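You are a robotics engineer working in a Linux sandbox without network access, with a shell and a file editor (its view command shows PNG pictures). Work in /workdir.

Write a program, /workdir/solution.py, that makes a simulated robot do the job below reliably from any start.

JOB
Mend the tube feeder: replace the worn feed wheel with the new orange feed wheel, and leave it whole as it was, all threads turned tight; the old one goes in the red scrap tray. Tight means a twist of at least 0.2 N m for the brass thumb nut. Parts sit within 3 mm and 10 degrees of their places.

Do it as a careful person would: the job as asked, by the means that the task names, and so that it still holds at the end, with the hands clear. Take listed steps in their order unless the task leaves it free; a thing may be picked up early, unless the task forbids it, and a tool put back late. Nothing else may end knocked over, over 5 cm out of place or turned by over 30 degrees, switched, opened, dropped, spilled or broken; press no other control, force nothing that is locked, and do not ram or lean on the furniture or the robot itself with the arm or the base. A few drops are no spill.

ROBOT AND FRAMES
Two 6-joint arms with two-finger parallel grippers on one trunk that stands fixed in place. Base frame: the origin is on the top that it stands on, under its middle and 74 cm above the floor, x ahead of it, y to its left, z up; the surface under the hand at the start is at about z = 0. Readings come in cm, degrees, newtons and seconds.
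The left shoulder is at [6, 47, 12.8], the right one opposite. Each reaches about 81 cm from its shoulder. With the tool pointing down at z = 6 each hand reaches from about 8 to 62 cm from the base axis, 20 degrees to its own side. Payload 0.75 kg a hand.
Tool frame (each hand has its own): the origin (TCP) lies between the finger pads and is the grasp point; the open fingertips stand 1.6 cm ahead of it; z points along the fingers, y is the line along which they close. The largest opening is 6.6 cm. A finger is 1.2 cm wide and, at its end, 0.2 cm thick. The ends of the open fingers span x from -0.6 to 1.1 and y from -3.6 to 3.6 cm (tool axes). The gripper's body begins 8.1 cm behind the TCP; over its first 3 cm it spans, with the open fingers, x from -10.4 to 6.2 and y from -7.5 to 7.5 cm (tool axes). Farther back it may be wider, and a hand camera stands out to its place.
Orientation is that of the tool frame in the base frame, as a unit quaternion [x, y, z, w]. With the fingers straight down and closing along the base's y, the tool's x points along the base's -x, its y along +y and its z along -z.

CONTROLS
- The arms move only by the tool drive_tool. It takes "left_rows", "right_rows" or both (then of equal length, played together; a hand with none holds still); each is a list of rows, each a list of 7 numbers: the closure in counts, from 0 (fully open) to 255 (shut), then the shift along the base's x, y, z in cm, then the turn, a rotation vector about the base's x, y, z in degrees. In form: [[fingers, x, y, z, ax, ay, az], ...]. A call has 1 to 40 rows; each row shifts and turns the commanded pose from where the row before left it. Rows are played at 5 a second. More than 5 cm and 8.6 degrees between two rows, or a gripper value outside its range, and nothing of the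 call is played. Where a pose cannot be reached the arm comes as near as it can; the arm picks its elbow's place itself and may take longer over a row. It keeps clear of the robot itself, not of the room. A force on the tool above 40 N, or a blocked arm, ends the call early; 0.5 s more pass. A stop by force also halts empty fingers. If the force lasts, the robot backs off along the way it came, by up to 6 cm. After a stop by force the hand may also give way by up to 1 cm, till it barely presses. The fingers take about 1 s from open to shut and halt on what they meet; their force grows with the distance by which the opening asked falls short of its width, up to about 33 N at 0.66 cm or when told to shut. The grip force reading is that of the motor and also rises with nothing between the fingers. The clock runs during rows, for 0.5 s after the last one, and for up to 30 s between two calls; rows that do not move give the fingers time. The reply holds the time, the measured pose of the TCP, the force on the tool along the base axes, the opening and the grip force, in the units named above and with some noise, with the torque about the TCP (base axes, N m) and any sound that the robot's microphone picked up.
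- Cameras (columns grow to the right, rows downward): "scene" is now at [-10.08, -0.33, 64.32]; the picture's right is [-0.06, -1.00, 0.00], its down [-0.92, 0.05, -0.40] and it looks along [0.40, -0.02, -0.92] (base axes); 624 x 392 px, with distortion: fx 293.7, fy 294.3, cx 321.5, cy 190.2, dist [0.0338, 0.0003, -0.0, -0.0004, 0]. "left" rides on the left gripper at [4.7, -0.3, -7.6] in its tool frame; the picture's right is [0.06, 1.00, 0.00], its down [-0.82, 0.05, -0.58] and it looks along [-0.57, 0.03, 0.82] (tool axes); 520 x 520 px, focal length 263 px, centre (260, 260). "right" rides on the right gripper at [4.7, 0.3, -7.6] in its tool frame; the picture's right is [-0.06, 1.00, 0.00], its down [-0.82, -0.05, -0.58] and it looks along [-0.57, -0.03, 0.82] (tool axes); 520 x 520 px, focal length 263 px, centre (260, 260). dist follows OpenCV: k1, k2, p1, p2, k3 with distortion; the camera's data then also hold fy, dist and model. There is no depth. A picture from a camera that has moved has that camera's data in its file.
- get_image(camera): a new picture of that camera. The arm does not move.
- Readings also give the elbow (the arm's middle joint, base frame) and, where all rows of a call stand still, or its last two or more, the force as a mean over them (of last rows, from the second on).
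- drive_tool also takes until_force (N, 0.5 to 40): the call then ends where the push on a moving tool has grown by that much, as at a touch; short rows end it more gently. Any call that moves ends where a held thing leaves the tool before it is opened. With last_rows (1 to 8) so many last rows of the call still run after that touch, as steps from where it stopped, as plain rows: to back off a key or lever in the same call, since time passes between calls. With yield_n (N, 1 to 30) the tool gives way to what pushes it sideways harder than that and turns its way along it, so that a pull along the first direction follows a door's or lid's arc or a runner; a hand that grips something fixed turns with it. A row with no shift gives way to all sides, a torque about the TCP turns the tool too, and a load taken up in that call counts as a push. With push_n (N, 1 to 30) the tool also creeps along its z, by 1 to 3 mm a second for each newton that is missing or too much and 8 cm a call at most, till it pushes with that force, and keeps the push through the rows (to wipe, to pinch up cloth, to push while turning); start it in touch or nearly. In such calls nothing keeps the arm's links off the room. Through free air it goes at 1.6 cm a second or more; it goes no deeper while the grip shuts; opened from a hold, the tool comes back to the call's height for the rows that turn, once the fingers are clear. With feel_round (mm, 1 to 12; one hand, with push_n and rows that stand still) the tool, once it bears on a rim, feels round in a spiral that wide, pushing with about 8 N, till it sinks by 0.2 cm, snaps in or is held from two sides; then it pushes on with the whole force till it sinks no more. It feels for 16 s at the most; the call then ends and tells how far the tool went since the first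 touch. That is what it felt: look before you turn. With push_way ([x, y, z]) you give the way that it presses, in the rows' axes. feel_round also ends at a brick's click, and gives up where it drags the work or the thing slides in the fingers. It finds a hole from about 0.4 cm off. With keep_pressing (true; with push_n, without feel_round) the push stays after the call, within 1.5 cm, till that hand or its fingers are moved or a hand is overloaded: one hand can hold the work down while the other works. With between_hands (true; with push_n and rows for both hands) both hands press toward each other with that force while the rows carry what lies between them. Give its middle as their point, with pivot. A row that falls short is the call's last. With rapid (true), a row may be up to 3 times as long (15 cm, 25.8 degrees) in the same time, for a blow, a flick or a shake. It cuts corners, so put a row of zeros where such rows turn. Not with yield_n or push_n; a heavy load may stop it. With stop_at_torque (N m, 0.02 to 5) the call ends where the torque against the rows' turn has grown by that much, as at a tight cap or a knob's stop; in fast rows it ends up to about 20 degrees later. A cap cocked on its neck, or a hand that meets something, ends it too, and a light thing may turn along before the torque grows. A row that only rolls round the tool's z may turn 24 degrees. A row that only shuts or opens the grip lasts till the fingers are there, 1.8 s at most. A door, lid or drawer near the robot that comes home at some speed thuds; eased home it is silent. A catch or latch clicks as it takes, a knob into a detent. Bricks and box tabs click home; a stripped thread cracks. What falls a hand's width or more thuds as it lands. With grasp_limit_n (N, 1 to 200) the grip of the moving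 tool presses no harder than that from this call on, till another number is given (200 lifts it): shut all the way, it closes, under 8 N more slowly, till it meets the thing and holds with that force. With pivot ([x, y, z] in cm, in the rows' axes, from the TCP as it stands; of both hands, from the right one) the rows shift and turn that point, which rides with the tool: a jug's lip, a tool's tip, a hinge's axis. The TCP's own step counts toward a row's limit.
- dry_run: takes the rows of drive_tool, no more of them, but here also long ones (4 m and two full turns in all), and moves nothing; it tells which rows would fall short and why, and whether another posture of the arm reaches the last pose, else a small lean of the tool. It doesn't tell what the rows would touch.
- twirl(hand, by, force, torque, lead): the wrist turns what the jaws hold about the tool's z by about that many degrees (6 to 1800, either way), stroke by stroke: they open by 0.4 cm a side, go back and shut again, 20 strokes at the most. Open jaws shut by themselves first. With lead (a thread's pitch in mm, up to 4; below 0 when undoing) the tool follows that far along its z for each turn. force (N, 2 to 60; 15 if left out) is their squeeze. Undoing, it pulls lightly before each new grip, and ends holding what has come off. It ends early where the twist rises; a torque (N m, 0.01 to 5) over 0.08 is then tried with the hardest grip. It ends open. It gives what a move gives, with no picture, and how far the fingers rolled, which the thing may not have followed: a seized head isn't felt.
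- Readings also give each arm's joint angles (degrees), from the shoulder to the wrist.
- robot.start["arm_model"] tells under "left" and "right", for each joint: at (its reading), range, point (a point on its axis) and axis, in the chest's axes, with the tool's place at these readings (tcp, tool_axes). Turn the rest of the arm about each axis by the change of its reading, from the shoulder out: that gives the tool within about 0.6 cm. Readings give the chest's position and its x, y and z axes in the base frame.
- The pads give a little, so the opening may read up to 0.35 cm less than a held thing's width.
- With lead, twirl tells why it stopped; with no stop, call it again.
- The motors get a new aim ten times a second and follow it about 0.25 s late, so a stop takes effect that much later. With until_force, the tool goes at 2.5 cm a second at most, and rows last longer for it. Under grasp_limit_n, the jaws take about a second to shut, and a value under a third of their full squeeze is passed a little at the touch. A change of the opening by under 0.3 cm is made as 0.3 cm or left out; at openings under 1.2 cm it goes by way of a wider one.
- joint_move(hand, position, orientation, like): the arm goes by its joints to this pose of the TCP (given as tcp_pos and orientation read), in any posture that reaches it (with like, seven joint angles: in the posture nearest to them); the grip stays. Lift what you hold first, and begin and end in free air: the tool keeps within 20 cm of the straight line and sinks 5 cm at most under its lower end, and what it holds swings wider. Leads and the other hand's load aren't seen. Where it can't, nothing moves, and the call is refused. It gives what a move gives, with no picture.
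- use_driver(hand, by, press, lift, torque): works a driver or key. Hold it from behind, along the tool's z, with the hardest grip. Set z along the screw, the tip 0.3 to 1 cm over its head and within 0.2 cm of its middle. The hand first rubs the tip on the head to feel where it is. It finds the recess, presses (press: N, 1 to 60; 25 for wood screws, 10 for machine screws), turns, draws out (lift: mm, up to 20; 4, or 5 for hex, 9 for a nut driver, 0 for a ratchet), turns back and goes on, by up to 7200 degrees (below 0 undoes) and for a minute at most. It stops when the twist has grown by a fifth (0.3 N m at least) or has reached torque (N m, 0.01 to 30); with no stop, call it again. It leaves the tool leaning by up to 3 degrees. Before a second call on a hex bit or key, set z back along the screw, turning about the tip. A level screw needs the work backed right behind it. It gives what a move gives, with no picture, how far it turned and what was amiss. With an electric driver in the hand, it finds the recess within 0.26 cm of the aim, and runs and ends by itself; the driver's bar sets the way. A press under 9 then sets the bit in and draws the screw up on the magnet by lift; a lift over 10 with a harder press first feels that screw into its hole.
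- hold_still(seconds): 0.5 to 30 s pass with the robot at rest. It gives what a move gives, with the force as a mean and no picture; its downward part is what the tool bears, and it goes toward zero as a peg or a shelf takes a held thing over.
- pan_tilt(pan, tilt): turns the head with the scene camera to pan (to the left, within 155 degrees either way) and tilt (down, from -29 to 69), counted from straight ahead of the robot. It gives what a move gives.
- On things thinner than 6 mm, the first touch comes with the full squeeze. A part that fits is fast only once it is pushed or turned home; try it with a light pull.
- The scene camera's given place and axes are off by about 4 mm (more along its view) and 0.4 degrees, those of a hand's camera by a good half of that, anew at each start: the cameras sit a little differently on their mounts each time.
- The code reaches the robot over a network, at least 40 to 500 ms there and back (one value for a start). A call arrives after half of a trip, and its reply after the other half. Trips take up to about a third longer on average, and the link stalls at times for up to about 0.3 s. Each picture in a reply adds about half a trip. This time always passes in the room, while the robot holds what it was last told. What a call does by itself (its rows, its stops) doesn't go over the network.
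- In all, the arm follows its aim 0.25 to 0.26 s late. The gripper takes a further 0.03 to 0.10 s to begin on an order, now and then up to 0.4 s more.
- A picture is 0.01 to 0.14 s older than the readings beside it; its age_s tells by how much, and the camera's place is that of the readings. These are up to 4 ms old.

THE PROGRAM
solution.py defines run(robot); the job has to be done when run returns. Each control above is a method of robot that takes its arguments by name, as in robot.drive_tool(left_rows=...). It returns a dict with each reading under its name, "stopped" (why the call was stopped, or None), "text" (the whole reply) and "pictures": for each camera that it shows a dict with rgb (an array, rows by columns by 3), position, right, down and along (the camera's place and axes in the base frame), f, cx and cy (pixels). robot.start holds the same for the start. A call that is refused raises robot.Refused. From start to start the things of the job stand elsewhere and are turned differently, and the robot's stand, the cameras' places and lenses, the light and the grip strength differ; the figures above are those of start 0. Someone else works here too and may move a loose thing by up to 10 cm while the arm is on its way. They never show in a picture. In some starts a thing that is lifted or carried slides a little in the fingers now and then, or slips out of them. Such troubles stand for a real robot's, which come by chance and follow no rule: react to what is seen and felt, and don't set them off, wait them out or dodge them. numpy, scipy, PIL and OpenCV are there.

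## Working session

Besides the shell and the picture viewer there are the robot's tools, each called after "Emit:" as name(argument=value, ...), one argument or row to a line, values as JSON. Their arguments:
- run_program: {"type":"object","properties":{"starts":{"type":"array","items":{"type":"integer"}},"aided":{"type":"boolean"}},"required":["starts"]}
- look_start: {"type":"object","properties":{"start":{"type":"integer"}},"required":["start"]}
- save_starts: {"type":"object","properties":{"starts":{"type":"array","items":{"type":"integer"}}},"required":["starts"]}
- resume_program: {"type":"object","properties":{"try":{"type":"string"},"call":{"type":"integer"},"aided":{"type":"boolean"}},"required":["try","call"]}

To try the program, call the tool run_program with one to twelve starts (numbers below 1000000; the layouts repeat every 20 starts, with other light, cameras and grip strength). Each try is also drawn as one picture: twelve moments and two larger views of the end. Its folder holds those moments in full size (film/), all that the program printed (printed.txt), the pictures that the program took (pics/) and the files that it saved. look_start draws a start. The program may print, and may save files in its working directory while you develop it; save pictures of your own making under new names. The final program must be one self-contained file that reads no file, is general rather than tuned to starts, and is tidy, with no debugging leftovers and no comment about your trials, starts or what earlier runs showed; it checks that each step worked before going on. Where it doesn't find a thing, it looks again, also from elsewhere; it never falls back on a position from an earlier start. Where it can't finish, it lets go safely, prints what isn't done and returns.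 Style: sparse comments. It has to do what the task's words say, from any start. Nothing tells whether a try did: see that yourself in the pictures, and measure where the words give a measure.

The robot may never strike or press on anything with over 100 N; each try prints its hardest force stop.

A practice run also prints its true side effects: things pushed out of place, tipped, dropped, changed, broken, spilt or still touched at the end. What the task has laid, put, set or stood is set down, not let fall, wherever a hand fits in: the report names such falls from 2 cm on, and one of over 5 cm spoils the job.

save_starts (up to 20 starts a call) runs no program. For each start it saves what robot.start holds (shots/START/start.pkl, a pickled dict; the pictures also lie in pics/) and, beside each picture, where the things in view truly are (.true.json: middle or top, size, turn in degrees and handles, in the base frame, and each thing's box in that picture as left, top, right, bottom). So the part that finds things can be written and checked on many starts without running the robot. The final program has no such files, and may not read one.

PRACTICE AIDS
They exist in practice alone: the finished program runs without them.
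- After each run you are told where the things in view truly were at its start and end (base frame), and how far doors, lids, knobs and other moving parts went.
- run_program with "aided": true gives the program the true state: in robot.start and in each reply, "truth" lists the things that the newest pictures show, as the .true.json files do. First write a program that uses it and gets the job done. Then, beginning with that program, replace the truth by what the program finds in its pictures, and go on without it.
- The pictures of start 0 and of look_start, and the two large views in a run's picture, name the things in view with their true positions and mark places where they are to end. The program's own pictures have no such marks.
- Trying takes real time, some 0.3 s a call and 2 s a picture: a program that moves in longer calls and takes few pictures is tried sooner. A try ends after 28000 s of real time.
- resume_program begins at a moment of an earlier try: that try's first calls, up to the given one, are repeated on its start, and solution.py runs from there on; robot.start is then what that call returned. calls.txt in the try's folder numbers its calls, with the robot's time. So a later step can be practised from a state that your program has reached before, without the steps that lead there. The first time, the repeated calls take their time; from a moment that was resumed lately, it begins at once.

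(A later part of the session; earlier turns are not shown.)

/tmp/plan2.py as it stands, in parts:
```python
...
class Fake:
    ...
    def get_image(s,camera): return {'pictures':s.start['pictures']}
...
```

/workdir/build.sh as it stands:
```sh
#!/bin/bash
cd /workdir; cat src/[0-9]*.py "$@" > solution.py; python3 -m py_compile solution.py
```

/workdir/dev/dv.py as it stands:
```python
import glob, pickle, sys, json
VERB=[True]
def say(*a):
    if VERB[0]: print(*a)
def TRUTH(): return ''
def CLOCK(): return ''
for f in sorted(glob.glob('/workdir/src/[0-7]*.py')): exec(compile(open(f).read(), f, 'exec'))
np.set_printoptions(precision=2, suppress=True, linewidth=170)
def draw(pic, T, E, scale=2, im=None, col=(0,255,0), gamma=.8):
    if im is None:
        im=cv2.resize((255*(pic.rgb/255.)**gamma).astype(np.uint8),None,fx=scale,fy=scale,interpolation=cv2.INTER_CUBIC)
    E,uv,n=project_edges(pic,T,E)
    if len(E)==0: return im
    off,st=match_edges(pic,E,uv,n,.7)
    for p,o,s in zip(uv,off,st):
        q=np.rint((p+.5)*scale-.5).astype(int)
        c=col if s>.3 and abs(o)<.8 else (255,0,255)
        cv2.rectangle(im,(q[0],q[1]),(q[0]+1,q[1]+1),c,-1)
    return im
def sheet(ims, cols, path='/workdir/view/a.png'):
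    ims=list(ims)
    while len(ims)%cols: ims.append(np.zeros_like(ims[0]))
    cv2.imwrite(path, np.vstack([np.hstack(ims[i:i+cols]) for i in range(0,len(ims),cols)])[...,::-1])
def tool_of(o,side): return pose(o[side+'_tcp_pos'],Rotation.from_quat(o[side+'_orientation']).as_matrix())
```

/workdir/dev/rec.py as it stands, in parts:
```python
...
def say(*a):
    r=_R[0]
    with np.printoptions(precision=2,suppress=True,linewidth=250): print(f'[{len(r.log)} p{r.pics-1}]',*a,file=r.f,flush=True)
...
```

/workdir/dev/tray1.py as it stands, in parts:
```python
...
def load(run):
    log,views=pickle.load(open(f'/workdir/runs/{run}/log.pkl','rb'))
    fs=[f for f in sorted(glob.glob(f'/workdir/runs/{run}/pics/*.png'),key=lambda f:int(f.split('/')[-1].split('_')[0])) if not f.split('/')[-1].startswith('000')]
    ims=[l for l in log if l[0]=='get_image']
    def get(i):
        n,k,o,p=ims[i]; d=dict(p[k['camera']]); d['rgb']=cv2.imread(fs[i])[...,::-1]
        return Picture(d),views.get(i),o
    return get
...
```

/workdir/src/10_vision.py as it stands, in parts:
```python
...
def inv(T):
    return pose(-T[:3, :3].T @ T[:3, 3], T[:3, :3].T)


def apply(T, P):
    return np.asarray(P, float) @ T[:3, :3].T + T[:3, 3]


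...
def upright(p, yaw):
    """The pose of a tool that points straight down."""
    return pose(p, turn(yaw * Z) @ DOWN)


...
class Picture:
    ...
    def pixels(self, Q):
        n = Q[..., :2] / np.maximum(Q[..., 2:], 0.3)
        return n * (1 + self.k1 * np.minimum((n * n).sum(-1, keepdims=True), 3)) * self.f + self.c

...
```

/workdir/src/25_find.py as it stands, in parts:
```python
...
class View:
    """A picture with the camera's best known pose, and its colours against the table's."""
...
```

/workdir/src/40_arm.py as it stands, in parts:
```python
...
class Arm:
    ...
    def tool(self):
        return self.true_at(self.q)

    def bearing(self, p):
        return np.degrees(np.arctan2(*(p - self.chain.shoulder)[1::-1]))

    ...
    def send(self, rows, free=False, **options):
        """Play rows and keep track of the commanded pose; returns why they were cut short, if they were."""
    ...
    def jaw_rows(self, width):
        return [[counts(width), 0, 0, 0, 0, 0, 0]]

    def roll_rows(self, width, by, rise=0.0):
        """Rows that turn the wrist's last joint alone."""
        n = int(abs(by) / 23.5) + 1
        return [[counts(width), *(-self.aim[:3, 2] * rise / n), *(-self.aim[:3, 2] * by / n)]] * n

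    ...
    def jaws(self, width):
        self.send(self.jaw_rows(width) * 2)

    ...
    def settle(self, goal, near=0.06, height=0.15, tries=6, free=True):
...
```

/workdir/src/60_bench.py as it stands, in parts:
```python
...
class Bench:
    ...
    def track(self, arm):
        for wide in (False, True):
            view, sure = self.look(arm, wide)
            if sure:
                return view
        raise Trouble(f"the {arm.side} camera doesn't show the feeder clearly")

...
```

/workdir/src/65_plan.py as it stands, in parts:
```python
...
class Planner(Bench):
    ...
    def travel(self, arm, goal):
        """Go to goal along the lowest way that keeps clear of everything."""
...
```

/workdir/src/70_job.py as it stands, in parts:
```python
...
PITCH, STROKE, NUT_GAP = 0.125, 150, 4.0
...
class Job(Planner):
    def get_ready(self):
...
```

View /workdir/runs/011_start34/film.png

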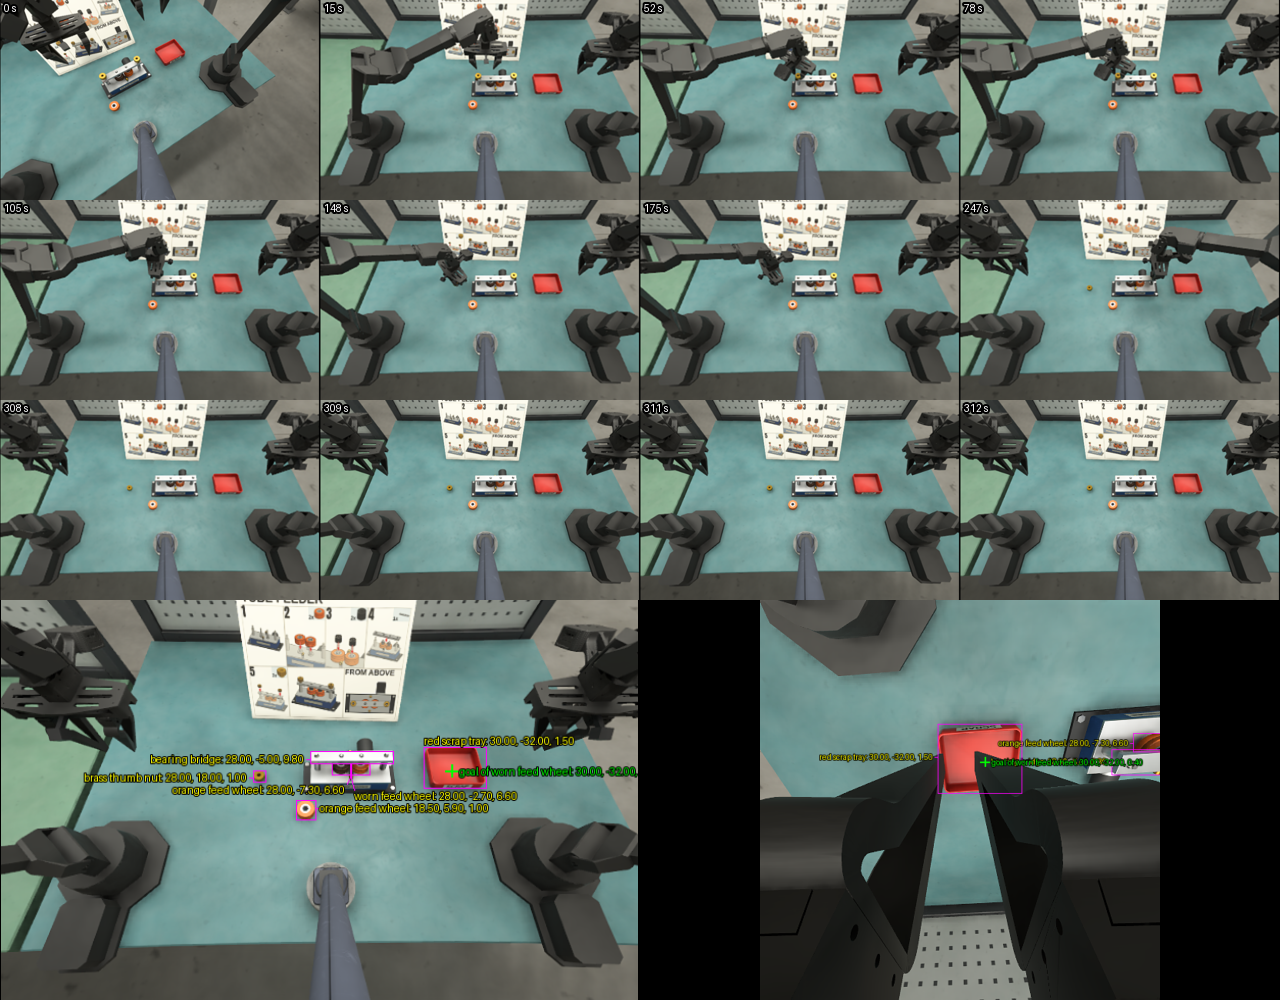

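```bash
cd /workdir && python3 - <<'E'
exec(open('/workdir/dev/tray1.py').read().split("if __name__")[0])
get=load('011_start27')
pic,v,o=get(24)
view=View(pic,pic.given)
c=np.rint(pic.pixels(apply(inv(pic.given),(16.2,-13.9,1)))).astype(int)
print(pic.rgb[c[1]-6:c[1]+7:2,c[0]-6:c[0]+7:2].reshape(7,-1))
print(view.tones[:,c[1]-4,c[0]],view.tones[:,c[1],c[0]+4])
a=cv2.resize(pic.rgb[c[1]-65:c[1]+65,c[0]-65:c[0]+65],None,fx=4,fy=4,interpolation=cv2.INTER_CUBIC)
get=load('011_start31'); ims=[a]
pic,v,o=get(92); c=np.rint(pic.pixels(apply(inv(pic.given),(19.3,-6.6,1)))).astype(int)
ims.append(cv2.resize(pic.rgb[c[1]-65:c[1]+65,c[0]-65:c[0]+65],None,fx=4,fy=4,interpolation=cv2.INTER_CUBIC))
ims+= [get(i)[0].rgb[::-1,::-1] for i in (93,94)]
sheet(ims,4)
E
sed -n '554,640p' runs/011_start31/log.txt | grep -v "stock\|travel" | grep -v "find red\|find brown\|find orange" | cut -c1-150 | head -50
```

```text
[[131 160 161 129 159 159 128 156 155 128 155 150 130 157 153 129 160 159 125 156 156]
 [131 160 160 128 152 150 186 202 193 234 246 233 216 228 215 150 171 166 124 152 152]
 [130 155 153 136 152 140 244 250 239 227 228 217 241 242 224 241 249 236 130 149 143]
 [128 149 146 204 215 195 245 246 229  92  85  57 105  98  67 245 250 229 202 216 197]
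 [125 146 145  78  87  75 245 248 236 243 245 227 234 233 217 245 250 232 189 203 184]
 [118 142 141  92 105  96  99 103  87 216 221 200 239 241 224 163 172 155 113 135 127]
 [114 140 140 101 121 118  92 105  97  72  81  67  77  87  75  99 116 110 113 137 138]]
[0.22 0.07 0.4 ] [0.26 0.1  0.46]
[454 p91] ==== bring right thumb nut hand -> feeder robot 632s real 796s
[458 p92]   find brass 1.0 0.77 85 [23.79 14.01  0.95] 0.0
[458 p92]   find brass 0.99 0.77 85 [23.79 14.01  0.95] -60.0
[458 p92]   find brass 0.0 0.0 0 [24.08 -8.13  1.  ] 60.0
[458 p92]   find brass 1.0 0.87 79 [18.25 -5.81  0.98] 0.0
[458 p92]   find brass 0.35 0.2 11 [16.42 -5.92  1.02] -0.0
[458 p92]   find brass 0.0 0.0 0 [24.08 -8.13  1.  ] 60.0
[459 p92] grasp right thumb nut right 8.6 yaw 130 lean 0
[463 p93] look right True 0.77 143 [-0.13  0.09 -0.04 -0.04 -0.74  0.07] at [  5.7  -11.51   6.44] 130 O[13.0,7.3,6.6]/91/0 S[13.0,7.3,8.4]/-92/0 O[13
[463 p93]   find brass 1.0 0.56 55 [18.64 -5.92  0.96] 0.0
[463 p93]   find brass 1.0 0.56 55 [18.64 -5.92  0.96] 60.0
[463 p93] spot right thumb nut [18.64 -5.92  0.96] [ 0.39 -0.11 -0.04  0.    0.    0.  ]
[466 p94] look right True 0.76 150 [ 0.02  0.02  0.02 -0.04 -0.41  0.06] at [  6.4  -11.53   5.56] 130 O[13.0,7.3,6.6]/91/0 S[13.0,7.3,8.4]/-92/0 O[13
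[466 p94]   find brass 1.0 0.51 48 [18.62 -5.92  0.96] 0.0
[466 p94]   find brass 0.41 0.22 15 [17.83 -5.12  1.  ] 0.0
[466 p94]   find brass 1.0 0.51 48 [18.62 -5.91  0.95] 60.0
[466 p94] spot right thumb nut [18.62 -5.91  0.95] [-0.02  0.01 -0.01  0.    0.   -0.  ]
[470 p95] look right True 0.75 95 [ 0.08  0.01 -0.03 -0.03 -0.07  0.18] at [  6.44 -11.46   2.49] 130 O[13.0,7.3,6.6]/91/0 O[13.0,2.7,6.6]/-90/0 B[13.
[470 p95]   find brass 0.78 0.41 38 [18.61 -5.89  1.  ] 0.0
[470 p95]   find brass 0.78 0.41 38 [18.6  -5.88  0.99] 60.0
[470 p95]   find brass 0.78 0.41 38 [18.61 -5.89  1.  ] 0.0
[470 p95]   find brass 0.26 0.08 6 [20.36 -5.36  0.97] 0.0
[470 p95]   find brass 0.25 0.02 2 [20.23 -7.15  1.01] -0.0
[470 p95]   find brass 0.78 0.41 38 [18.6  -5.88  0.99] 60.0
[470 p95] TROUBLE the right thumb nut isn't where it was seen O[13.0,7.3,6.6]/91/0 O[13.0,2.7,6.6]/-90/0 B[13.0,5.0,9.8]/-90/0 N[24.6,13.3,1.0]/6/0 N[
[470 p95] ==== bring right thumb nut table -> feeder robot 654s real 817s
[473 p96]   find brass 1.0 0.77 85 [23.79 14.01  0.95] 0.0
[473 p96]   find brass 0.99 0.77 85 [23.79 14.01  0.95] -60.0
[473 p96]   find brass 1.0 0.87 79 [18.26 -5.81  0.98] 0.0
[473 p96]   find brass 0.97 0.87 81 [18.27 -5.82  0.96] 60.0
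[474 p96] grasp right thumb nut right 8.6 yaw 130 lean 0
[478 p97] look right True 0.77 142 [-0.08  0.02  0.04 -0.12 -0.28 -0.22] at [  5.52 -11.74   6.02] 130 O[13.0,7.3,6.6]/91/0 S[13.0,7.3,8.4]/-92/0 O[13
[478 p97]   find brass 1.0 0.53 53 [18.66 -5.91  0.96] 0.0
[478 p97]   find brass 0.22 0.09 5 [17.39 -4.91  1.02] -0.0
[478 p97]   find brass 1.0 0.53 53 [18.66 -5.9   0.95] 60.0
[478 p97] spot right thumb nut [18.66 -5.9   0.95] [ 0.41 -0.09 -0.05  0.    0.   -0.  ]
[483 p98] look right True 0.75 150 [ 0.01  0.    0.05 -0.22 -0.16  0.07] at [  6.37 -11.59   5.59] 130 O[13.0,7.3,6.6]/91/0 S[13.0,7.3,8.4]/-92/0 O[13
[483 p98]   find brass 1.0 0.51 49 [18.63 -5.9   0.96] 0.0
[483 p98]   find brass 0.45 0.21 15 [17.9  -5.12  1.01] -0.0
[483 p98]   find brass 1.0 0.51 49 [18.63 -5.89  0.95] 60.0
[483 p98] spot right thumb nut [18.63 -5.89  0.95] [-0.03  0.01 -0.    0.    0.   -0.  ]
[485 p99] look right True 0.69 93 [ 0.05  0.04 -0.01 -0.35 -0.02  0.45] at [  6.42 -11.48   2.71] 130 O[13.0,7.3,6.6]/91/0 O[13.0,2.7,6.6]/-90/0 B[13.
[485 p99]   find brass 0.73 0.4 37 [18.63 -5.9   1.02] -0.0
[485 p99]   find brass 0.73 0.4 37 [18.62 -5.9   1.01] 60.0
[485 p99]   find brass 0.73 0.4 37 [18.63 -5.9   1.02] -0.0
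[485 p99]   find brass 0.23 0.09 8 [20.38 -5.39  1.03] -0.0
[485 p99]   find brass 0.73 0.4 37 [18.62 -5.9   1.01] 60.0
[485 p99] TROUBLE the right thumb nut isn't where it was seen O[13.0,7.3,6.6]/91/0 O[13.0,2.7,6.6]/-90/0 B[13.0,5.0,9.8]/-90/0 N[24.6,13.3,1.0]/6/0 N[
[485 p99] ==== bring right thumb nut table -> feeder robot 677s real 838s
[488 p100]   find brass 1.0 0.77 85 [23.79 14.01  0.95] 0.0
```

View /workdir/view/a.png

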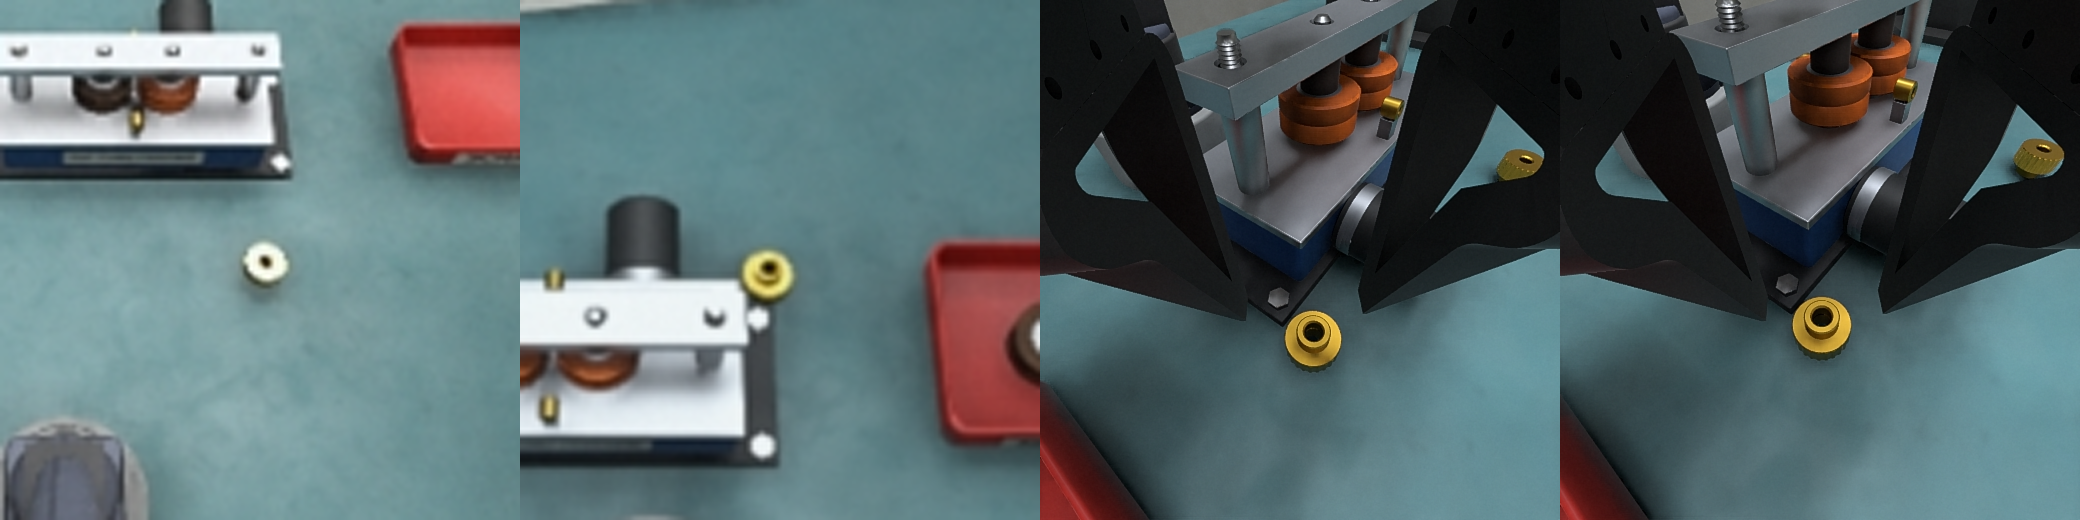

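```bash
cd /workdir && grep -n "TROUBLE\|travel\|lay spot\|stock right\|held" runs/011_start27/log.txt | sed -n '30,75p' | cut -c1-140; grep -A32 "bring worn" runs/011_start23/log.txt | grep -v "  find\|stock" | sed 's/O\[[^ ]* //g;s/N\[[^ ]* //g;s/[SB]\[[^ ]* //g' | cut -c1-200 | tail -8;  grep -n "T\[25.[1-9]" runs/011_start23/log.txt | head -2 | cut -c1-120
```

```text
201:[210 p31] stock right thumb nut MISSING
202:[211 p31] lay spot bridge 2.8 [ 16.  -18.    0.5] yaw 90
203:[212 p31] travel right [ 15.97 -18.01   6.4 ] 90 via None 26.7
204:[214 p32] held bridge 0.82 153 [0.1  0.02 1.44] change [ 0.01  0.    0.04  0.06  5.72 -0.23] 2.72
207:[216 p33] held bridge 0.74 139 [ 0.1 -0.   1.4] change [ 0.   -0.02 -0.04  1.04 -8.36  0.16] 2.72
211:[219 p33] TROUBLE something is under the bridge O[26.3,29.2,1.0]/-11/0 S[28.0,-2.7,8.4]/-90/0 O[28.0,-7.3,6.6]/-90/0 S[28.0,-7.3,8.4]/-9
213:[220 p33] travel right [ 20. -35.  26.] 0 via None 26.0
227:[222 p34] stock right thumb nut MISSING
228:[223 p34] lay spot bridge 2.4 [ 16.  -18.    0.5] yaw 90
229:[224 p34] travel right [ 15.98 -17.93   6.4 ] 90 via None 26.6
230:[226 p35] held bridge 0.73 138 [ 0.08 -0.01  1.36] change [-0.01 -0.01 -0.04  0.67 -8.03  0.09] 2.72
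233:[228 p36] held bridge 0.71 135 [ 0.09 -0.01  1.27] change [ 0.01 -0.   -0.09  1.13 -8.55 -0.02] 2.72
237:[231 p36] TROUBLE something is under the bridge O[26.3,29.2,1.0]/-11/0 S[28.0,-2.7,8.4]/-90/0 O[28.0,-7.3,6.6]/-90/0 S[28.0,-7.3,8.4]/-9
239:[232 p36] travel right [ 20. -35.  26.] 0 via None 26.0
253:[234 p37] stock right thumb nut MISSING
254:[235 p37] lay spot bridge 4.2 [ 16.  -18.    0.5] yaw 90
255:[236 p37] travel right [ 16.02 -17.57   6.2 ] 90 via None 26.5
256:[238 p38] held bridge 0.54 103 [ 0.09 -0.03  1.34] change [-0.   -0.02  0.07  0.28 -5.53  0.65] 2.72
259:[240 p39] held bridge 0.55 106 [ 0.1  -0.04  1.3 ] change [ 0.01 -0.   -0.04  0.18 -5.87  0.22] 2.72
263:[243 p39] TROUBLE something is under the bridge O[26.3,29.2,1.0]/-11/0 S[28.0,-2.7,8.4]/-90/0 O[28.0,-7.3,6.6]/-90/0 S[28.0,-7.3,8.4]/-9
265:[244 p39] travel right [ 20. -35.  26.] 0 via None 26.0
279:[246 p40] stock right thumb nut MISSING
280:[247 p40] lay spot bridge 5.6 [ 16.  -18.    0.5] yaw 90
281:[248 p40] travel right [ 15.99 -17.32   6.12] 90 via None 26.5
282:[250 p41] held bridge 0.54 108 [ 0.1  -0.05  1.32] change [ 0.   -0.01  0.02  0.36 -5.72  0.53] 2.72
285:[252 p42] held bridge 0.74 155 [ 0.2  -0.01  1.03] change [ 0.1   0.04 -0.3   0.77 -4.03 -0.49] 2.72
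290:[256 p42] TROUBLE something is under the bridge O[26.3,29.2,1.0]/-11/0 S[28.0,-2.7,8.4]/-90/0 O[28.0,-7.3,6.6]/-90/0 S[28.0,-7.3,8.4]/-9
292:[256 p42] TROUBLE the right arm finds no clear way O[26.3,29.2,1.0]/-11/0 S[28.0,-2.7,8.4]/-90/0 O[28.0,-7.3,6.6]/-90/0 S[28.0,-7.3,8.4]
294:[256 p42] TROUBLE the right arm finds no clear way O[26.3,29.2,1.0]/-11/0 S[28.0,-2.7,8.4]/-90/0 O[28.0,-7.3,6.6]/-90/0 S[28.0,-7.3,8.4]
296:[256 p42] TROUBLE the right arm finds no clear way O[26.3,29.2,1.0]/-11/0 S[28.0,-2.7,8.4]/-90/0 O[28.0,-7.3,6.6]/-90/0 S[28.0,-7.3,8.4]
298:[256 p42] TROUBLE the right arm finds no clear way O[26.3,29.2,1.0]/-11/0 S[28.0,-2.7,8.4]/-90/0 O[28.0,-7.3,6.6]/-90/0 S[28.0,-7.3,8.4]
300:[256 p42] TROUBLE the right arm finds no clear way O[26.3,29.2,1.0]/-11/0 S[28.0,-2.7,8.4]/-90/0 O[28.0,-7.3,6.6]/-90/0 S[28.0,-7.3,8.4]
302:[256 p42] TROUBLE the right arm finds no clear way O[26.3,29.2,1.0]/-11/0 S[28.0,-2.7,8.4]/-90/0 O[28.0,-7.3,6.6]/-90/0 S[28.0,-7.3,8.4]
304:[256 p42] TROUBLE the right arm finds no clear way O[26.3,29.2,1.0]/-11/0 S[28.0,-2.7,8.4]/-90/0 O[28.0,-7.3,6.6]/-90/0 S[28.0,-7.3,8.4]
305:[257 p42] lay spot bridge 5.1 [ 14.  -18.    0.5] yaw 90
306:[258 p42] travel right [ 14.03 -17.23   5.7 ] 90 via None 5.7
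307:[260 p43] held bridge 0.71 153 [ 0.22 -0.02  0.96] change [ 0.02 -0.01 -0.06  0.07 -8.33  0.84] 2.72
310:[262 p44] held bridge 0.56 118 [ 0.3  -0.03  0.92] change [ 0.08 -0.01 -0.04  0.07 -7.64  0.51] 2.74
[266 p42] look right True 0.89 188 [-0.02 -0.    0.01  0.17  0.29 -0.01] at [ 0.    2.34 12.64] 90 W[23.0,7.3,6.6]/-90/0 T[25.0,-22.0,1.5]/-90/0
[266 p42] spot worn wheel 0.72 111 [-0.01 -0.   -0.04  0.25  0.1   0.  ]
[272 p43] look right True 0.82 156 [ 0.01 -0.06 -0.03  0.08  0.18 -0.08] at [0.05 2.25 8.4 ] 90 W[23.0,7.3,6.6]/-90/0 T[25.0,-22.0,1.5]/-90/0
[272 p43] spot worn wheel 0.59 92 [-0.03  0.02 -0.02 -0.2   0.18  0.  ]
[277 p44] held worn wheel 0.64 71 [0.11 0.07 1.12] change [-0.09  0.07  0.07 -0.12  0.37  0.02] 4.26
[277 p44] look right True 0.89 121 [ 0.03  0.03  0.04  0.17  0.08 -0.04] at [ 0.06  2.31 13.05] 90 W[23.0,7.3,12.0]/-90/0 T[25.0,-22.0,1.5]/-90/0
[279 p44] travel right [ 24.8  -22.21   8.52] 60 via None 15.0
[281 p45] held worn wheel 0.65 72 [0.12 0.07 1.11] change [ 0.01 -0.   -0.01 -0.24  0.1   0.05] 4.26
283:[294 p47] look right False 0.0 0 [-0. -0. -0.  0. -0. -0.] at [  1.91 -26.69   5.48] 45 O[36.3,23.2,1.0]/163/0 S[34.
308:[302 p49] look left False 0.0 0 [ 0. -0. -0. -0. -0.  0.] at [13.58 18.82  6.49] -27 O[36.3,23.2,1.0]/163/0 S[34.0,8
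```

```bash
cd /workdir && grep -h "tighten" runs/011_start*/log.txt | cut -c1-170; grep -h "seat \|wiggle\|check " runs/011_start*/log.txt | sed 's/^\[[^]]*\] //' | cut -c1-60 | sort | awk '{print}' | paste - - - | head -50; grep -h "in tray\|on stud" runs/011_start*/log.txt | sed 's/^\[[^]]*\] //' | paste - - - -
```

```text
[522 p97] tighten 0.08034099095493474 [0.   0.   0.15 0.24 0.23 0.2  0.22 0.31 0.22 0.27 0.31 0.2  0.44] 0.3147734807037312
[601 p107] tighten 0.10012658227848101 [0.   0.   0.04 0.11 0.13 0.15 0.17 0.22 0.12 0.19 0.26 0.21 0.22 0.24 0.2  0.25] 0.23212143424506726
[540 p88] tighten 0.04161928286788893 [0.   0.   0.12 0.18 0.29 0.2  0.24 0.27 0.26 0.27 0.31 0.12 0.28 0.18 0.26 0.38] 0.2782777767881814
[627 p98] tighten 0.019216278146344492 [0.   0.   0.21 0.24 0.26 0.22 0.24 0.33 0.29 0.3 ] 0.30721166219714896
[498 p87] tighten 0.07076463421825077 [0.   0.   0.26 0.26 0.28 0.19 0.24 0.24 0.07 0.42 0.35 0.46] 0.41135327614075173
[580 p97] tighten 0.07355753249584489 [0.   0.   0.12 0.13 0.12 0.21 0.19 0.2  0.15 0.22 0.22 0.26 0.27 0.28 0.25 0.34] 0.292319361757493
[508 p86] tighten 0.05555076309554435 [0.   0.   0.08 0.18 0.23 0.24 0.21 0.26 0.32 0.19 0.32 0.34 0.29] 0.31833559742778744
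[603 p97] tighten 0.08982983308130454 [0.   0.   0.09 0.16 0.19 0.25 0.17 0.24 0.27 0.17 0.27 0.32 0.22 0.27 0.22 0.17] 0.27299935069155773
[484 p86] tighten 0.09004406532624634 [0.   0.   0.11 0.17 0.18 0.25 0.17 0.29 0.3  0.23 0.33 0.28 0.24 0.48] 0.33420400064444244
[573 p96] tighten 0.060987149561905506 [0.   0.   0.11 0.23 0.29 0.2  0.21 0.25 0.26 0.22 0.25 0.29 0.28 0.33] 0.3008353262803058
[497 p87] tighten 0.100599860069965 [0.   0.   0.18 0.27 0.23 0.18 0.27 0.3  0.24 0.29 0.24 0.22 0.3  0.41] 0.30890090093803674
[585 p97] tighten 0.02980279326260265 [0.   0.   0.2  0.23 0.23 0.25 0.23 0.32 0.28 0.3 ] 0.3014178500815509
[565 p92] tighten 0.0706008875452745 [0.   0.   0.09 0.16 0.19 0.26 0.3  0.21 0.18 0.26 0.39 0.48] 0.37518991903866167
[651 p102] tighten 0.05120860372147479 [0.   0.   0.16 0.2  0.26 0.35 0.26 0.34] 0.31578517091459263
[516 p87] tighten 0.09340250597494025 [0.   0.   0.1  0.19 0.21 0.21 0.23 0.36 0.26 0.2  0.13 0.2  0.41 0.49] 0.3655536488715054
[603 p97] tighten 0.09368969165568317 [0.   0.   0.17 0.24 0.16 0.24 0.14 0.15 0.21 0.2  0.24 0.11 0.18 0.24 0.31 0.19] 0.24689699379354957
[504 p87] tighten 0.10557963463984968 [0.   0.   0.05 0.08 0.18 0.19 0.18 0.27 0.25 0.17 0.28 0.22 0.15 0.23 0.27 0.24] 0.25006831234344
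[588 p98] tighten 0.11027395176928018 [0.   0.   0.12 0.15 0.2  0.18 0.2  0.19 0.27 0.24 0.2  0.21 0.31 0.22 0.11 0.21] 0.24672363391368227
check bridge 0.75 156 [ 0.01  0.03 -0.03 -0.07  0.07  0.04]	check bridge 0.78 167 [ 0.01  0.04 -0.02  0.    0.08  0.11]	check bridge 0.8 164 [ 0.05 -0.08  0.02 -0.03  0.07 -0.2 ]
check bridge 0.8 165 [ 0.06 -0.09 -0.12 -0.46  0.14  0.05]	check bridge 0.81 168 [ 0.06 -0.02 -0.02  0.01  0.1  -0.03]	check bridge 0.82 168 [ 0.04 -0.07 -0.05 -0.12  0.    0.01]
check bridge 0.82 171 [ 0.01 -0.1  -0.03 -0.02  0.03 -0.16]	check bridge 0.82 171 [-0.02 -0.08 -0.05 -0.12 -0.02 -0.13]	check bridge 0.82 172 [ 0.03 -0.08 -0.02 -0.11 -0.02 -0.3 ]
check bridge 0.83 173 [ 0.02 -0.07 -0.04 -0.03  0.04 -0.01]	check left thumb nut 0.73 78 [ 0.03  0.01 -0.1  -0.01 -0.23 	check left thumb nut 0.74 80 [ 0.09 -0.01 -0.18  0.02 -0.04 
check left thumb nut 0.75 80 [ 0.05 -0.04 -0.12  0.01 -0.21 	check left thumb nut 0.76 82 [ 0.08 -0.03 -0.15  0.01 -0.44 	check left thumb nut 0.77 82 [ 0.03  0.01 -0.08 -0.12 -0.1  
check left thumb nut 0.77 83 [ 0.04 -0.   -0.09 -0.09 -0.28 	check left thumb nut 0.8 85 [ 0.06  0.04 -0.12 -0.05 -0.22  	check left thumb nut 0.82 88 [ 0.08 -0.01 -0.13 -0.12 -0.45 
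check left thumb nut 0.83 88 [ 0.04  0.01 -0.11 -0.12 -0.41 	check new wheel 0.73 110 [-0.    0.06 -0.06  0.23  0.1   5.2	check new wheel 0.74 111 [ 0.   -0.01 -0.07 -0.7   0.   -0.6
check new wheel 0.76 115 [ 0.01 -0.02 -0.04 -0.46  0.02  0.1	check new wheel 0.76 115 [-0.02 -0.01 -0.07 -0.56  0.07 -0.6	check new wheel 0.77 116 [ 0.02 -0.07 -0.14 -0.77  0.01 -0.3
check new wheel 0.77 117 [-0.03 -0.06 -0.05 -0.62  0.08 -0.6	check new wheel 0.78 117 [-0.04 -0.06 -0.08 -0.62  0.13  0.6	check new wheel 0.78 118 [-0.03  0.    0.   -0.43 -0.08  0.2
check new wheel 0.82 122 [-0.02  0.02  0.01 -0.38  0.03  0.4	check new wheel 0.87 122 [-0.   -0.03 -0.06 -0.46  0.05  0.1	check right thumb nut 0.75 80 [-0.01  0.15 -0.19  0.12 -0.05
check right thumb nut 0.75 81 [-0.07  0.11 -0.22  0.22 -0.03	check right thumb nut 0.76 82 [-0.02  0.12 -0.24  0.32 -0.17	check right thumb nut 0.77 81 [-0.05  0.11 -0.25  0.26 -0.11
check right thumb nut 0.77 83 [-0.02  0.08 -0.21  0.29 -0.1 	check right thumb nut 0.77 83 [-0.02  0.09 -0.19  0.33  0.06	check right thumb nut 0.77 83 [-0.06  0.05 -0.17  0.19  0.05
check right thumb nut 0.79 84 [-0.05  0.07 -0.17  0.26 -0.01	check right thumb nut 0.82 88 [ 0.03 -0.02 -0.1  -0.32 -0.37	check spacer 0.76 74 [-0.01  0.03  0.06  0.02  0.09 -0.  ]
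check spacer 0.78 75 [ 0.01 -0.04  0.03 -0.16  0.1   0.  ]	check spacer 0.78 75 [ 0.02 -0.02 -0.02 -0.1   0.12  0.  ]	check spacer 0.78 75 [-0.   -0.04  0.05 -0.12 -0.08  0.  ]
check spacer 0.78 75 [-0.01 -0.01 -0.   -0.09  0.05  0.  ]	check spacer 0.8 78 [ 0.01 -0.    0.04 -0.19 -0.04 -0.  ]	check spacer 0.8 78 [-0.01  0.01  0.05 -0.06  0.11 -0.  ]
check spacer 0.8 78 [-0.02  0.03  0.09 -0.08  0.15 -0.  ]	check spacer 0.81 78 [ 0.   -0.03  0.08 -0.07  0.06 -0.  ]	check spacer 0.81 79 [ 0.   -0.02  0.01  0.01  0.11  0.  ]
seat bridge (0, 0) -0.01	seat bridge (0, 0) -0.03	seat bridge (0, 0) -0.04
seat bridge (0, 0) -0.04	seat bridge (0, 0) -0.11	seat bridge (0, 0) -0.13
seat bridge (0, 0) 0.0	seat bridge (0, 0) 0.01	seat bridge (0, 0) 0.05
seat bridge (0, 0) 0.06	seat new wheel (0, 0) -0.06	seat new wheel (0, 0) -0.07
seat new wheel (0, 0) -0.07	seat new wheel (0, 0) -0.08	seat new wheel (0, 0) -0.08
seat new wheel (0, 0) -0.08	seat new wheel (0, 0) 0.02	seat new wheel (0, 0) 0.02
seat new wheel (0, 0) 0.06	seat new wheel (0, 0) 0.42	seat spacer (0, 0) -0.01
seat spacer (0, 0) -0.01	seat spacer (0, 0) -0.06	seat spacer (0, 0) -0.06
seat spacer (0, 0) -0.07	seat spacer (0, 0) -0.08	seat spacer (0, 0) -0.08
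seat spacer (0, 0) -0.09	seat spacer (0, 0) 0.04	seat spacer (0, 0) 0.04
seat spacer (0, 0) 2.69		
in tray 1.0	on stud (0, 0) -0.13 11.8	on stud (0, 0) -0.03 10.1	in tray 0.5362514019012451
on stud (0, 0) -0.19 12.3	on stud (0, 0) 0.0 12.3	in tray 1.0	on stud (0, 0) -0.16 10.8
on stud (0, 0) -0.04 12.5	in tray 1.0	on stud (0, 0) -0.15 10.6	on stud (0, 0) 0.04 10.9
in tray 1.0	on stud (0, 0) -0.03 9.0	on stud (0, 0) -0.0 15.9	in tray 1.0
on stud (0, 0) -0.17 13.0	on stud (0, 0) -0.02 13.3	in tray 1.0	on stud (0, 0) -0.23 12.5
on stud (0, 0) -0.04 11.9	in tray 1.0	on stud (0, 0) -0.83 1.3	on stud (0, 0) -0.75 -0.1
on stud (0.15, 0) -0.85 -0.7	on stud (-0.15, 0) -0.89 -2.0	on stud (0, 0.15) -0.84 1.6	on stud (0, -0.15) -0.76 2.2
in tray 1.0	on stud (0, 0) -0.11 9.3	on stud (0, 0) -0.1 9.2	in tray 1.0
on stud (0, 0) -0.12 10.5	on stud (0, 0) -0.05 11.9		
```

```bash
cd /workdir && sed -n '268,286p' runs/011_start23/log.txt | sed 's/O\[[^ ]* //g;s/N\[[^ ]* //g;s/[SB]\[[^ ]* //g' | cut -c1-200; grep -l "seat spacer (0, 0) 2.69" runs/011*/log.txt; grep -h -B14 -A14 "seat spacer (0, 0) 2.69" runs/011*/log.txt | sed 's/O\[[^ ]* //g;s/N\[[^ ]* //g;s/[WTB]\[[^ ]* //g' | cut -c1-190; for f in runs/011*/log.txt; do grep -B1 -A1 " tighten" $f | grep -v "^--" | sed -E 's/.*(N\[[^ ]*) (N\[[^ ]*).*/\1 \2/; s/.*(N\[[^ ]*).*/\1/; s/.*tighten [0-9.]* \[([^]]*)\].*/\1/' | awk '{ if ($0 ~ /N/) printf "%s | ", $0; else printf "%d deg | ", 5*(NF-2); if (NR%3==0) print "" }'; done
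```

```text
[279 p44] travel right [ 24.8  -22.21   8.52] 60 via None 15.0
[281 p45] held worn wheel 0.65 72 [0.12 0.07 1.11] change [ 0.01 -0.   -0.01 -0.24  0.1   0.05] 4.26
[281 p45] look right False 0.72 13 [ 0.36 -0.47 -0.16  1.06  0.    0.44] at [  2.3  -27.22   8.82] 59 W[25.0,-21.8,8.0]/-121/1 T[25.0,-22.0,1.5]/-90/0
[281 p45]   find red 0.94 1.0 59 [ 24.92 -22.23   1.44] 0.3
[281 p45]   find red 0.63 0.61 39 [ 25.94 -23.21   1.49] 90.3
[281 p45]   find red 0.94 1.0 59 [ 24.92 -22.23   1.45] 0.3
[281 p45] spot scrap tray [ 24.92 -22.23   1.44] [ 0.14 -0.13 -0.06  0.    0.    0.35]
[284 p46] held worn wheel 0.45 49 [0.19 0.08 0.91] change [ 0.07  0.01 -0.2   0.37 -0.98 -0.06] 4.26
[284 p46] look right False 0.0 0 [-0. -0. -0. -0. -0.  0.] at [  1.89 -27.03   3.81] 46 W[24.9,-22.1,2.8]/-135/1 T[25.0,-22.0,1.5]/-90/0
[285 p46]   lower 1.17 0.99 -0.2 [-0.11  0.04]
[286 p46]   lower 0.87 0.78 2.2 [-0.11 -0.07]
[287 p46]   lower 0.57 0.46 0.7 [0.04 0.01]
[288 p46]   lower 0.27 0.21 2.4 [-0.15 -0.11]
[289 p46]   lower -0.03 0.06 2.2 [-0.   -0.06]
[290 p46]   lower -0.33 0.03 10.0 [0.06 0.12]
[294 p47] look right False 0.0 0 [-0. -0. -0.  0. -0. -0.] at [  1.91 -26.69   5.48] 45 W[25.5,-22.3,1.4]/-135/0 T[25.7,-22.2,1.5]/-90/0
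[294 p47] in tray 0.5362514019012451
[294 p47] ==== bring new wheel table -> feeder robot 454s real 554s
[295 p47] travel right [ 20. -35.  26.] 0 via None 26.0
runs/011_start30/log.txt
[367 p62] spot spacer [15.99 -0.03  0.94] [ 0.06 -0.02  0.01  0.    0.    0.  ]
[374 p63] held spacer 0.8 43 [0.05 0.01 1.22] change [-0.21  0.01  0.07  0.09  1.19  0.  ] 1.87
[374 p63] look left True 1.0 46 [ 0.01  0.02  0.1  -0.07  0.22 -0.07] at [-12.21   0.2    6.54] -75 S[15.9,0.2,5.2]/-105/0 S[28.0,-2.3,8.4]/-90/0 T[30.0,-27.0,1.5]/-90/0
[376 p63] travel left [28.3   1.86 13.42] -60 via None 14.4
[378 p64] held spacer 0.87 47 [0.06 0.01 1.21] change [ 0.01  0.   -0.02  0.54 -0.07 -0.01] 1.87
[378 p64] look left True 0.92 159 [ 0.05 -0.07 -0.12 -0.14 -0.1  -0.07] at [ 0.41  2.27 13.28] -60 S[28.4,2.3,12.0]/-90/2 S[28.0,-2.3,8.4]/-90/0 T[30.0,-27.0,1.5]/-90/0
[380 p65] held spacer 0.88 47 [0.05 0.01 1.22] change [-0.01 -0.    0.01 -0.24 -0.31  0.  ] 1.87
[380 p65] look left True 0.72 167 [-0.01  0.04 -0.01 -0.11 -0.17 -0.05] at [ 0.05  2.38 13.1 ] -60 S[28.0,2.4,11.9]/-90/1 S[28.0,-2.3,8.4]/-90/0 T[30.0,-27.0,1.5]/-90/0
[387 p66] held spacer 0.77 41 [0.06 0.   1.21] change [ 0.01 -0.   -0.01  0.03  0.43  0.  ] 1.87
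[387 p66] look left True 0.73 178 [ 0.   -0.02 -0.   -0.11 -0.06  0.01] at [-0.16  2.54 12.66] -60 S[27.8,2.6,11.4]/-90/1 S[28.0,-2.3,8.4]/-90/0 T[30.0,-27.0,1.5]/-90/0
[394 p67] held spacer 0.89 47 [0.04 0.01 1.23] change [-0.01  0.    0.01  0.02 -0.17 -0.  ] 1.87
[394 p67] look left True 0.7 159 [-0.04  0.   -0.   -0.1  -0.29  0.09] at [ 0.04  2.25 12.64] -60 S[28.0,2.3,11.4]/-90/2 S[28.0,-2.3,8.4]/-90/0 T[30.0,-27.0,1.5]/-90/0
[401 p67]   lower 2.69 2.79 1.7 [ 0.07 -0.08]
[402 p67]   lower 2.29 2.69 8.6 [ 0.07 -0.08]
[402 p67] seat spacer (0, 0) 2.69
[403 p68] held spacer 0.89 48 [0.04 0.01 1.23] change [-0.   -0.    0.   -0.09  0.14  0.  ] 1.87
[403 p68] look left True 0.71 158 [ 0.02 -0.    0.01  0.03  0.16  0.  ] at [ 0.08  2.19 12.33] -60 S[28.0,2.2,11.1]/-90/2 S[28.0,-2.3,8.4]/-90/0 T[30.0,-27.0,1.5]/-90/0
[403 p68] seated? [ 0.08 -0.1   2.69 -0.26 -0.31  0.03]
[405 p69] held spacer 0.89 48 [0.04 0.01 1.23] change [ 0.    0.   -0.    0.03 -0.22 -0.  ] 1.87
[405 p69] look left True 0.7 166 [-0.02 -0.01 -0.02  0.04 -0.31  0.01] at [-0.07  2.31 13.12] -60 S[27.9,2.4,11.9]/-90/2 S[28.0,-2.3,8.4]/-90/0 T[30.0,-27.0,1.5]/-90/0
[412 p70] held spacer 0.89 48 [0.04 0.01 1.23] change [ 0.   -0.    0.   -0.09  0.08  0.  ] 1.87
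[412 p70] look left True 0.71 161 [-0.04  0.03  0.    0.09 -0.14 -0.05] at [ 0.05  2.16 12.81] -60 S[28.0,2.2,11.6]/-90/2 S[28.0,-2.3,8.4]/-90/0 T[30.0,-27.0,1.5]/-90/0
[419 p71] held spacer 0.9 49 [0.05 0.01 1.22] change [ 0.    0.   -0.01  0.04  0.   -0.  ] 1.87
[419 p71] look left True 0.71 164 [-0.05 -0.03 -0.   -0.07 -0.26  0.03] at [-0.    2.33 12.8 ] -60 S[28.0,2.4,11.6]/-90/1 S[28.0,-2.3,8.4]/-90/0 T[30.0,-27.0,1.5]/-90/0
[424 p71]   lower 2.74 2.97 3.0 [-0.08 -0.13]
[425 p71]   lower 2.34 2.48 2.0 [ 0.04 -0.04]
[426 p71]   lower 1.94 2.03 2.5 [ 0.02 -0.  ]
[427 p71]   lower 1.54 1.61 2.5 [-0.01 -0.01]
[428 p71]   lower 1.14 1.45 2.8 [ 0.02 -0.06]
N[13.0,-8.0,11.3]/63/0 | 55 deg | N[13.0,-8.0,11.3]/48/0 | 
N[13.0,-8.0,11.3]/48/0 | 70 deg | N[13.0,-8.0,11.3]/48/0 | 
N[23.0,-3.0,11.3]/84/0 | 70 deg | N[23.0,-3.0,11.3]/66/0 | 
N[23.0,-3.0,11.3]/66/0 | 40 deg | N[23.0,-3.0,11.3]/66/0 | 
N[23.0,-3.0,11.3]/61/0 | 50 deg | N[23.0,-3.0,11.3]/47/0 | 
N[23.0,-3.0,11.3]/47/0 | 70 deg | N[23.0,-3.0,11.3]/48/0 | 
N[28.0,-13.0,11.3]/72/0 | 55 deg | N[28.0,-13.0,11.3]/53/0 | 
N[28.0,-13.0,11.3]/53/0 | 70 deg | N[28.0,-13.0,11.3]/53/0 | 
N[13.0,2.0,11.3]/81/0 | 60 deg | N[13.0,2.0,11.3]/61/0 | 
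N[13.0,2.0,11.3]/61/0 | 60 deg | N[13.0,2.0,11.3]/62/0 | 
N[18.0,-3.0,11.3]/48/0 | 60 deg | N[18.0,-3.0,11.3]/46/0 | 
N[18.0,-3.0,11.3]/46/0 | 40 deg | N[18.0,-3.0,11.3]/46/0 | 
N[28.0,-8.0,11.3]/67/0 | 50 deg | N[28.0,-8.0,11.3]/47/0 | 
N[28.0,-8.0,11.3]/47/0 | 30 deg | N[28.0,-8.0,11.3]/47/0 | 
N[23.0,-8.0,11.3]/47/0 | 60 deg | N[23.0,-8.0,11.3]/30/0 | 
N[23.0,-8.0,11.3]/30/0 | 70 deg | N[23.0,-8.0,11.3]/30/0 | 
N[18.0,-3.0,11.3]/78/0 | 70 deg | N[18.0,-3.0,11.3]/58/0 | 
N[18.0,-3.0,11.3]/58/0 | 70 deg | N[18.0,-3.0,11.3]/58/0 | 
```

```bash
cd /workdir && cat > dev/t_tight.py <<'E'


def mend(self):
    self.get_ready()
    part = self.parts[0]; arm = self.arms[0]; R = self.robot
    home = self.home(part); middle = arm.bearing(home[:3, 3])
    def nut():
        R.get_image(camera="left")
        return [round(t['yaw']) for t in R.truth if 'nut' in t['name'] and t['centre'][1] > self.feeder[1, 3]]
    def mean(n=4):
        v = []
        for _ in range(n):
            arm.send(arm.jaw_rows(0 if arm.grip > 250 else NUT_GAP) * 2); v.append(arm.twist)
        return np.array(v)
    def regrip(hold, yaw=100):
        arm.send(arm.jaw_rows(NUT_GAP) + arm.roll_rows(NUT_GAP, middle + yaw - arm.yaw))
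        self.track(arm)
        arm.settle(upright(home[:3, 3] + hold * Z, arm.yaw), 0.08, 0.1)
        arm.jaws(0)
        say("regrip", arm.tool[:3, 3] - home[:3, 3], arm.width, R.log[-1][2]['left_grip_force'], nut())
    arm.jaws(NUT_GAP)
    self.travel(arm, upright(home[:3, 3] + 3 * Z, 0)); self.track(arm)
    arm.settle(upright(home[:3, 3] + 1.25 * Z, 0)); self.track(arm)
    for _ in range(3):
        arm.send(arm.roll_rows(NUT_GAP, -8)); say("free", mean())
    regrip(1.15)
    say("--- initial, tighten")
    for _ in range(5):
        arm.send(arm.roll_rows(0, -5)); say("step", round(arm.yaw), mean(), nut())
    say("--- loosen")
    for _ in range(12):
        arm.send(arm.roll_rows(0, 8)); say("step", round(arm.yaw), mean(3), nut())
    regrip(1.15)
    say("--- tighten")
    for _ in range(20):
        arm.send(arm.roll_rows(0, -7)); say("step", round(arm.yaw), mean(3), nut())
    for name, hold in (("deep", 0.8), ("deeper", 0.65)):
        regrip(hold)
        say("---", name)
        for _ in range(7):
            arm.send(arm.roll_rows(0, -7)); say("step", round(arm.yaw), mean(3), nut())
    for hold in (1.15, 0.8):
        regrip(hold, 0)
        arm.send(arm.roll_rows(0, 100)); say("loosened", nut())
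        regrip(hold)
        arm.send(arm.roll_rows(0, -200)); say("fast", hold, mean(3), nut())
    regrip(0.8, 0)
    arm.send(arm.roll_rows(0, 100)); say("loosened", nut())
    o = R.twirl(hand="left", by=300, force=60, torque=0.35)
    say(o['text'][-600:], nut())
    o = R.hold_still(seconds=2); say(o['left_torque'])
Job.mend = mend
E
./build.sh dev/rec.py dev/t_tight.py
```

```text
(no output)
```

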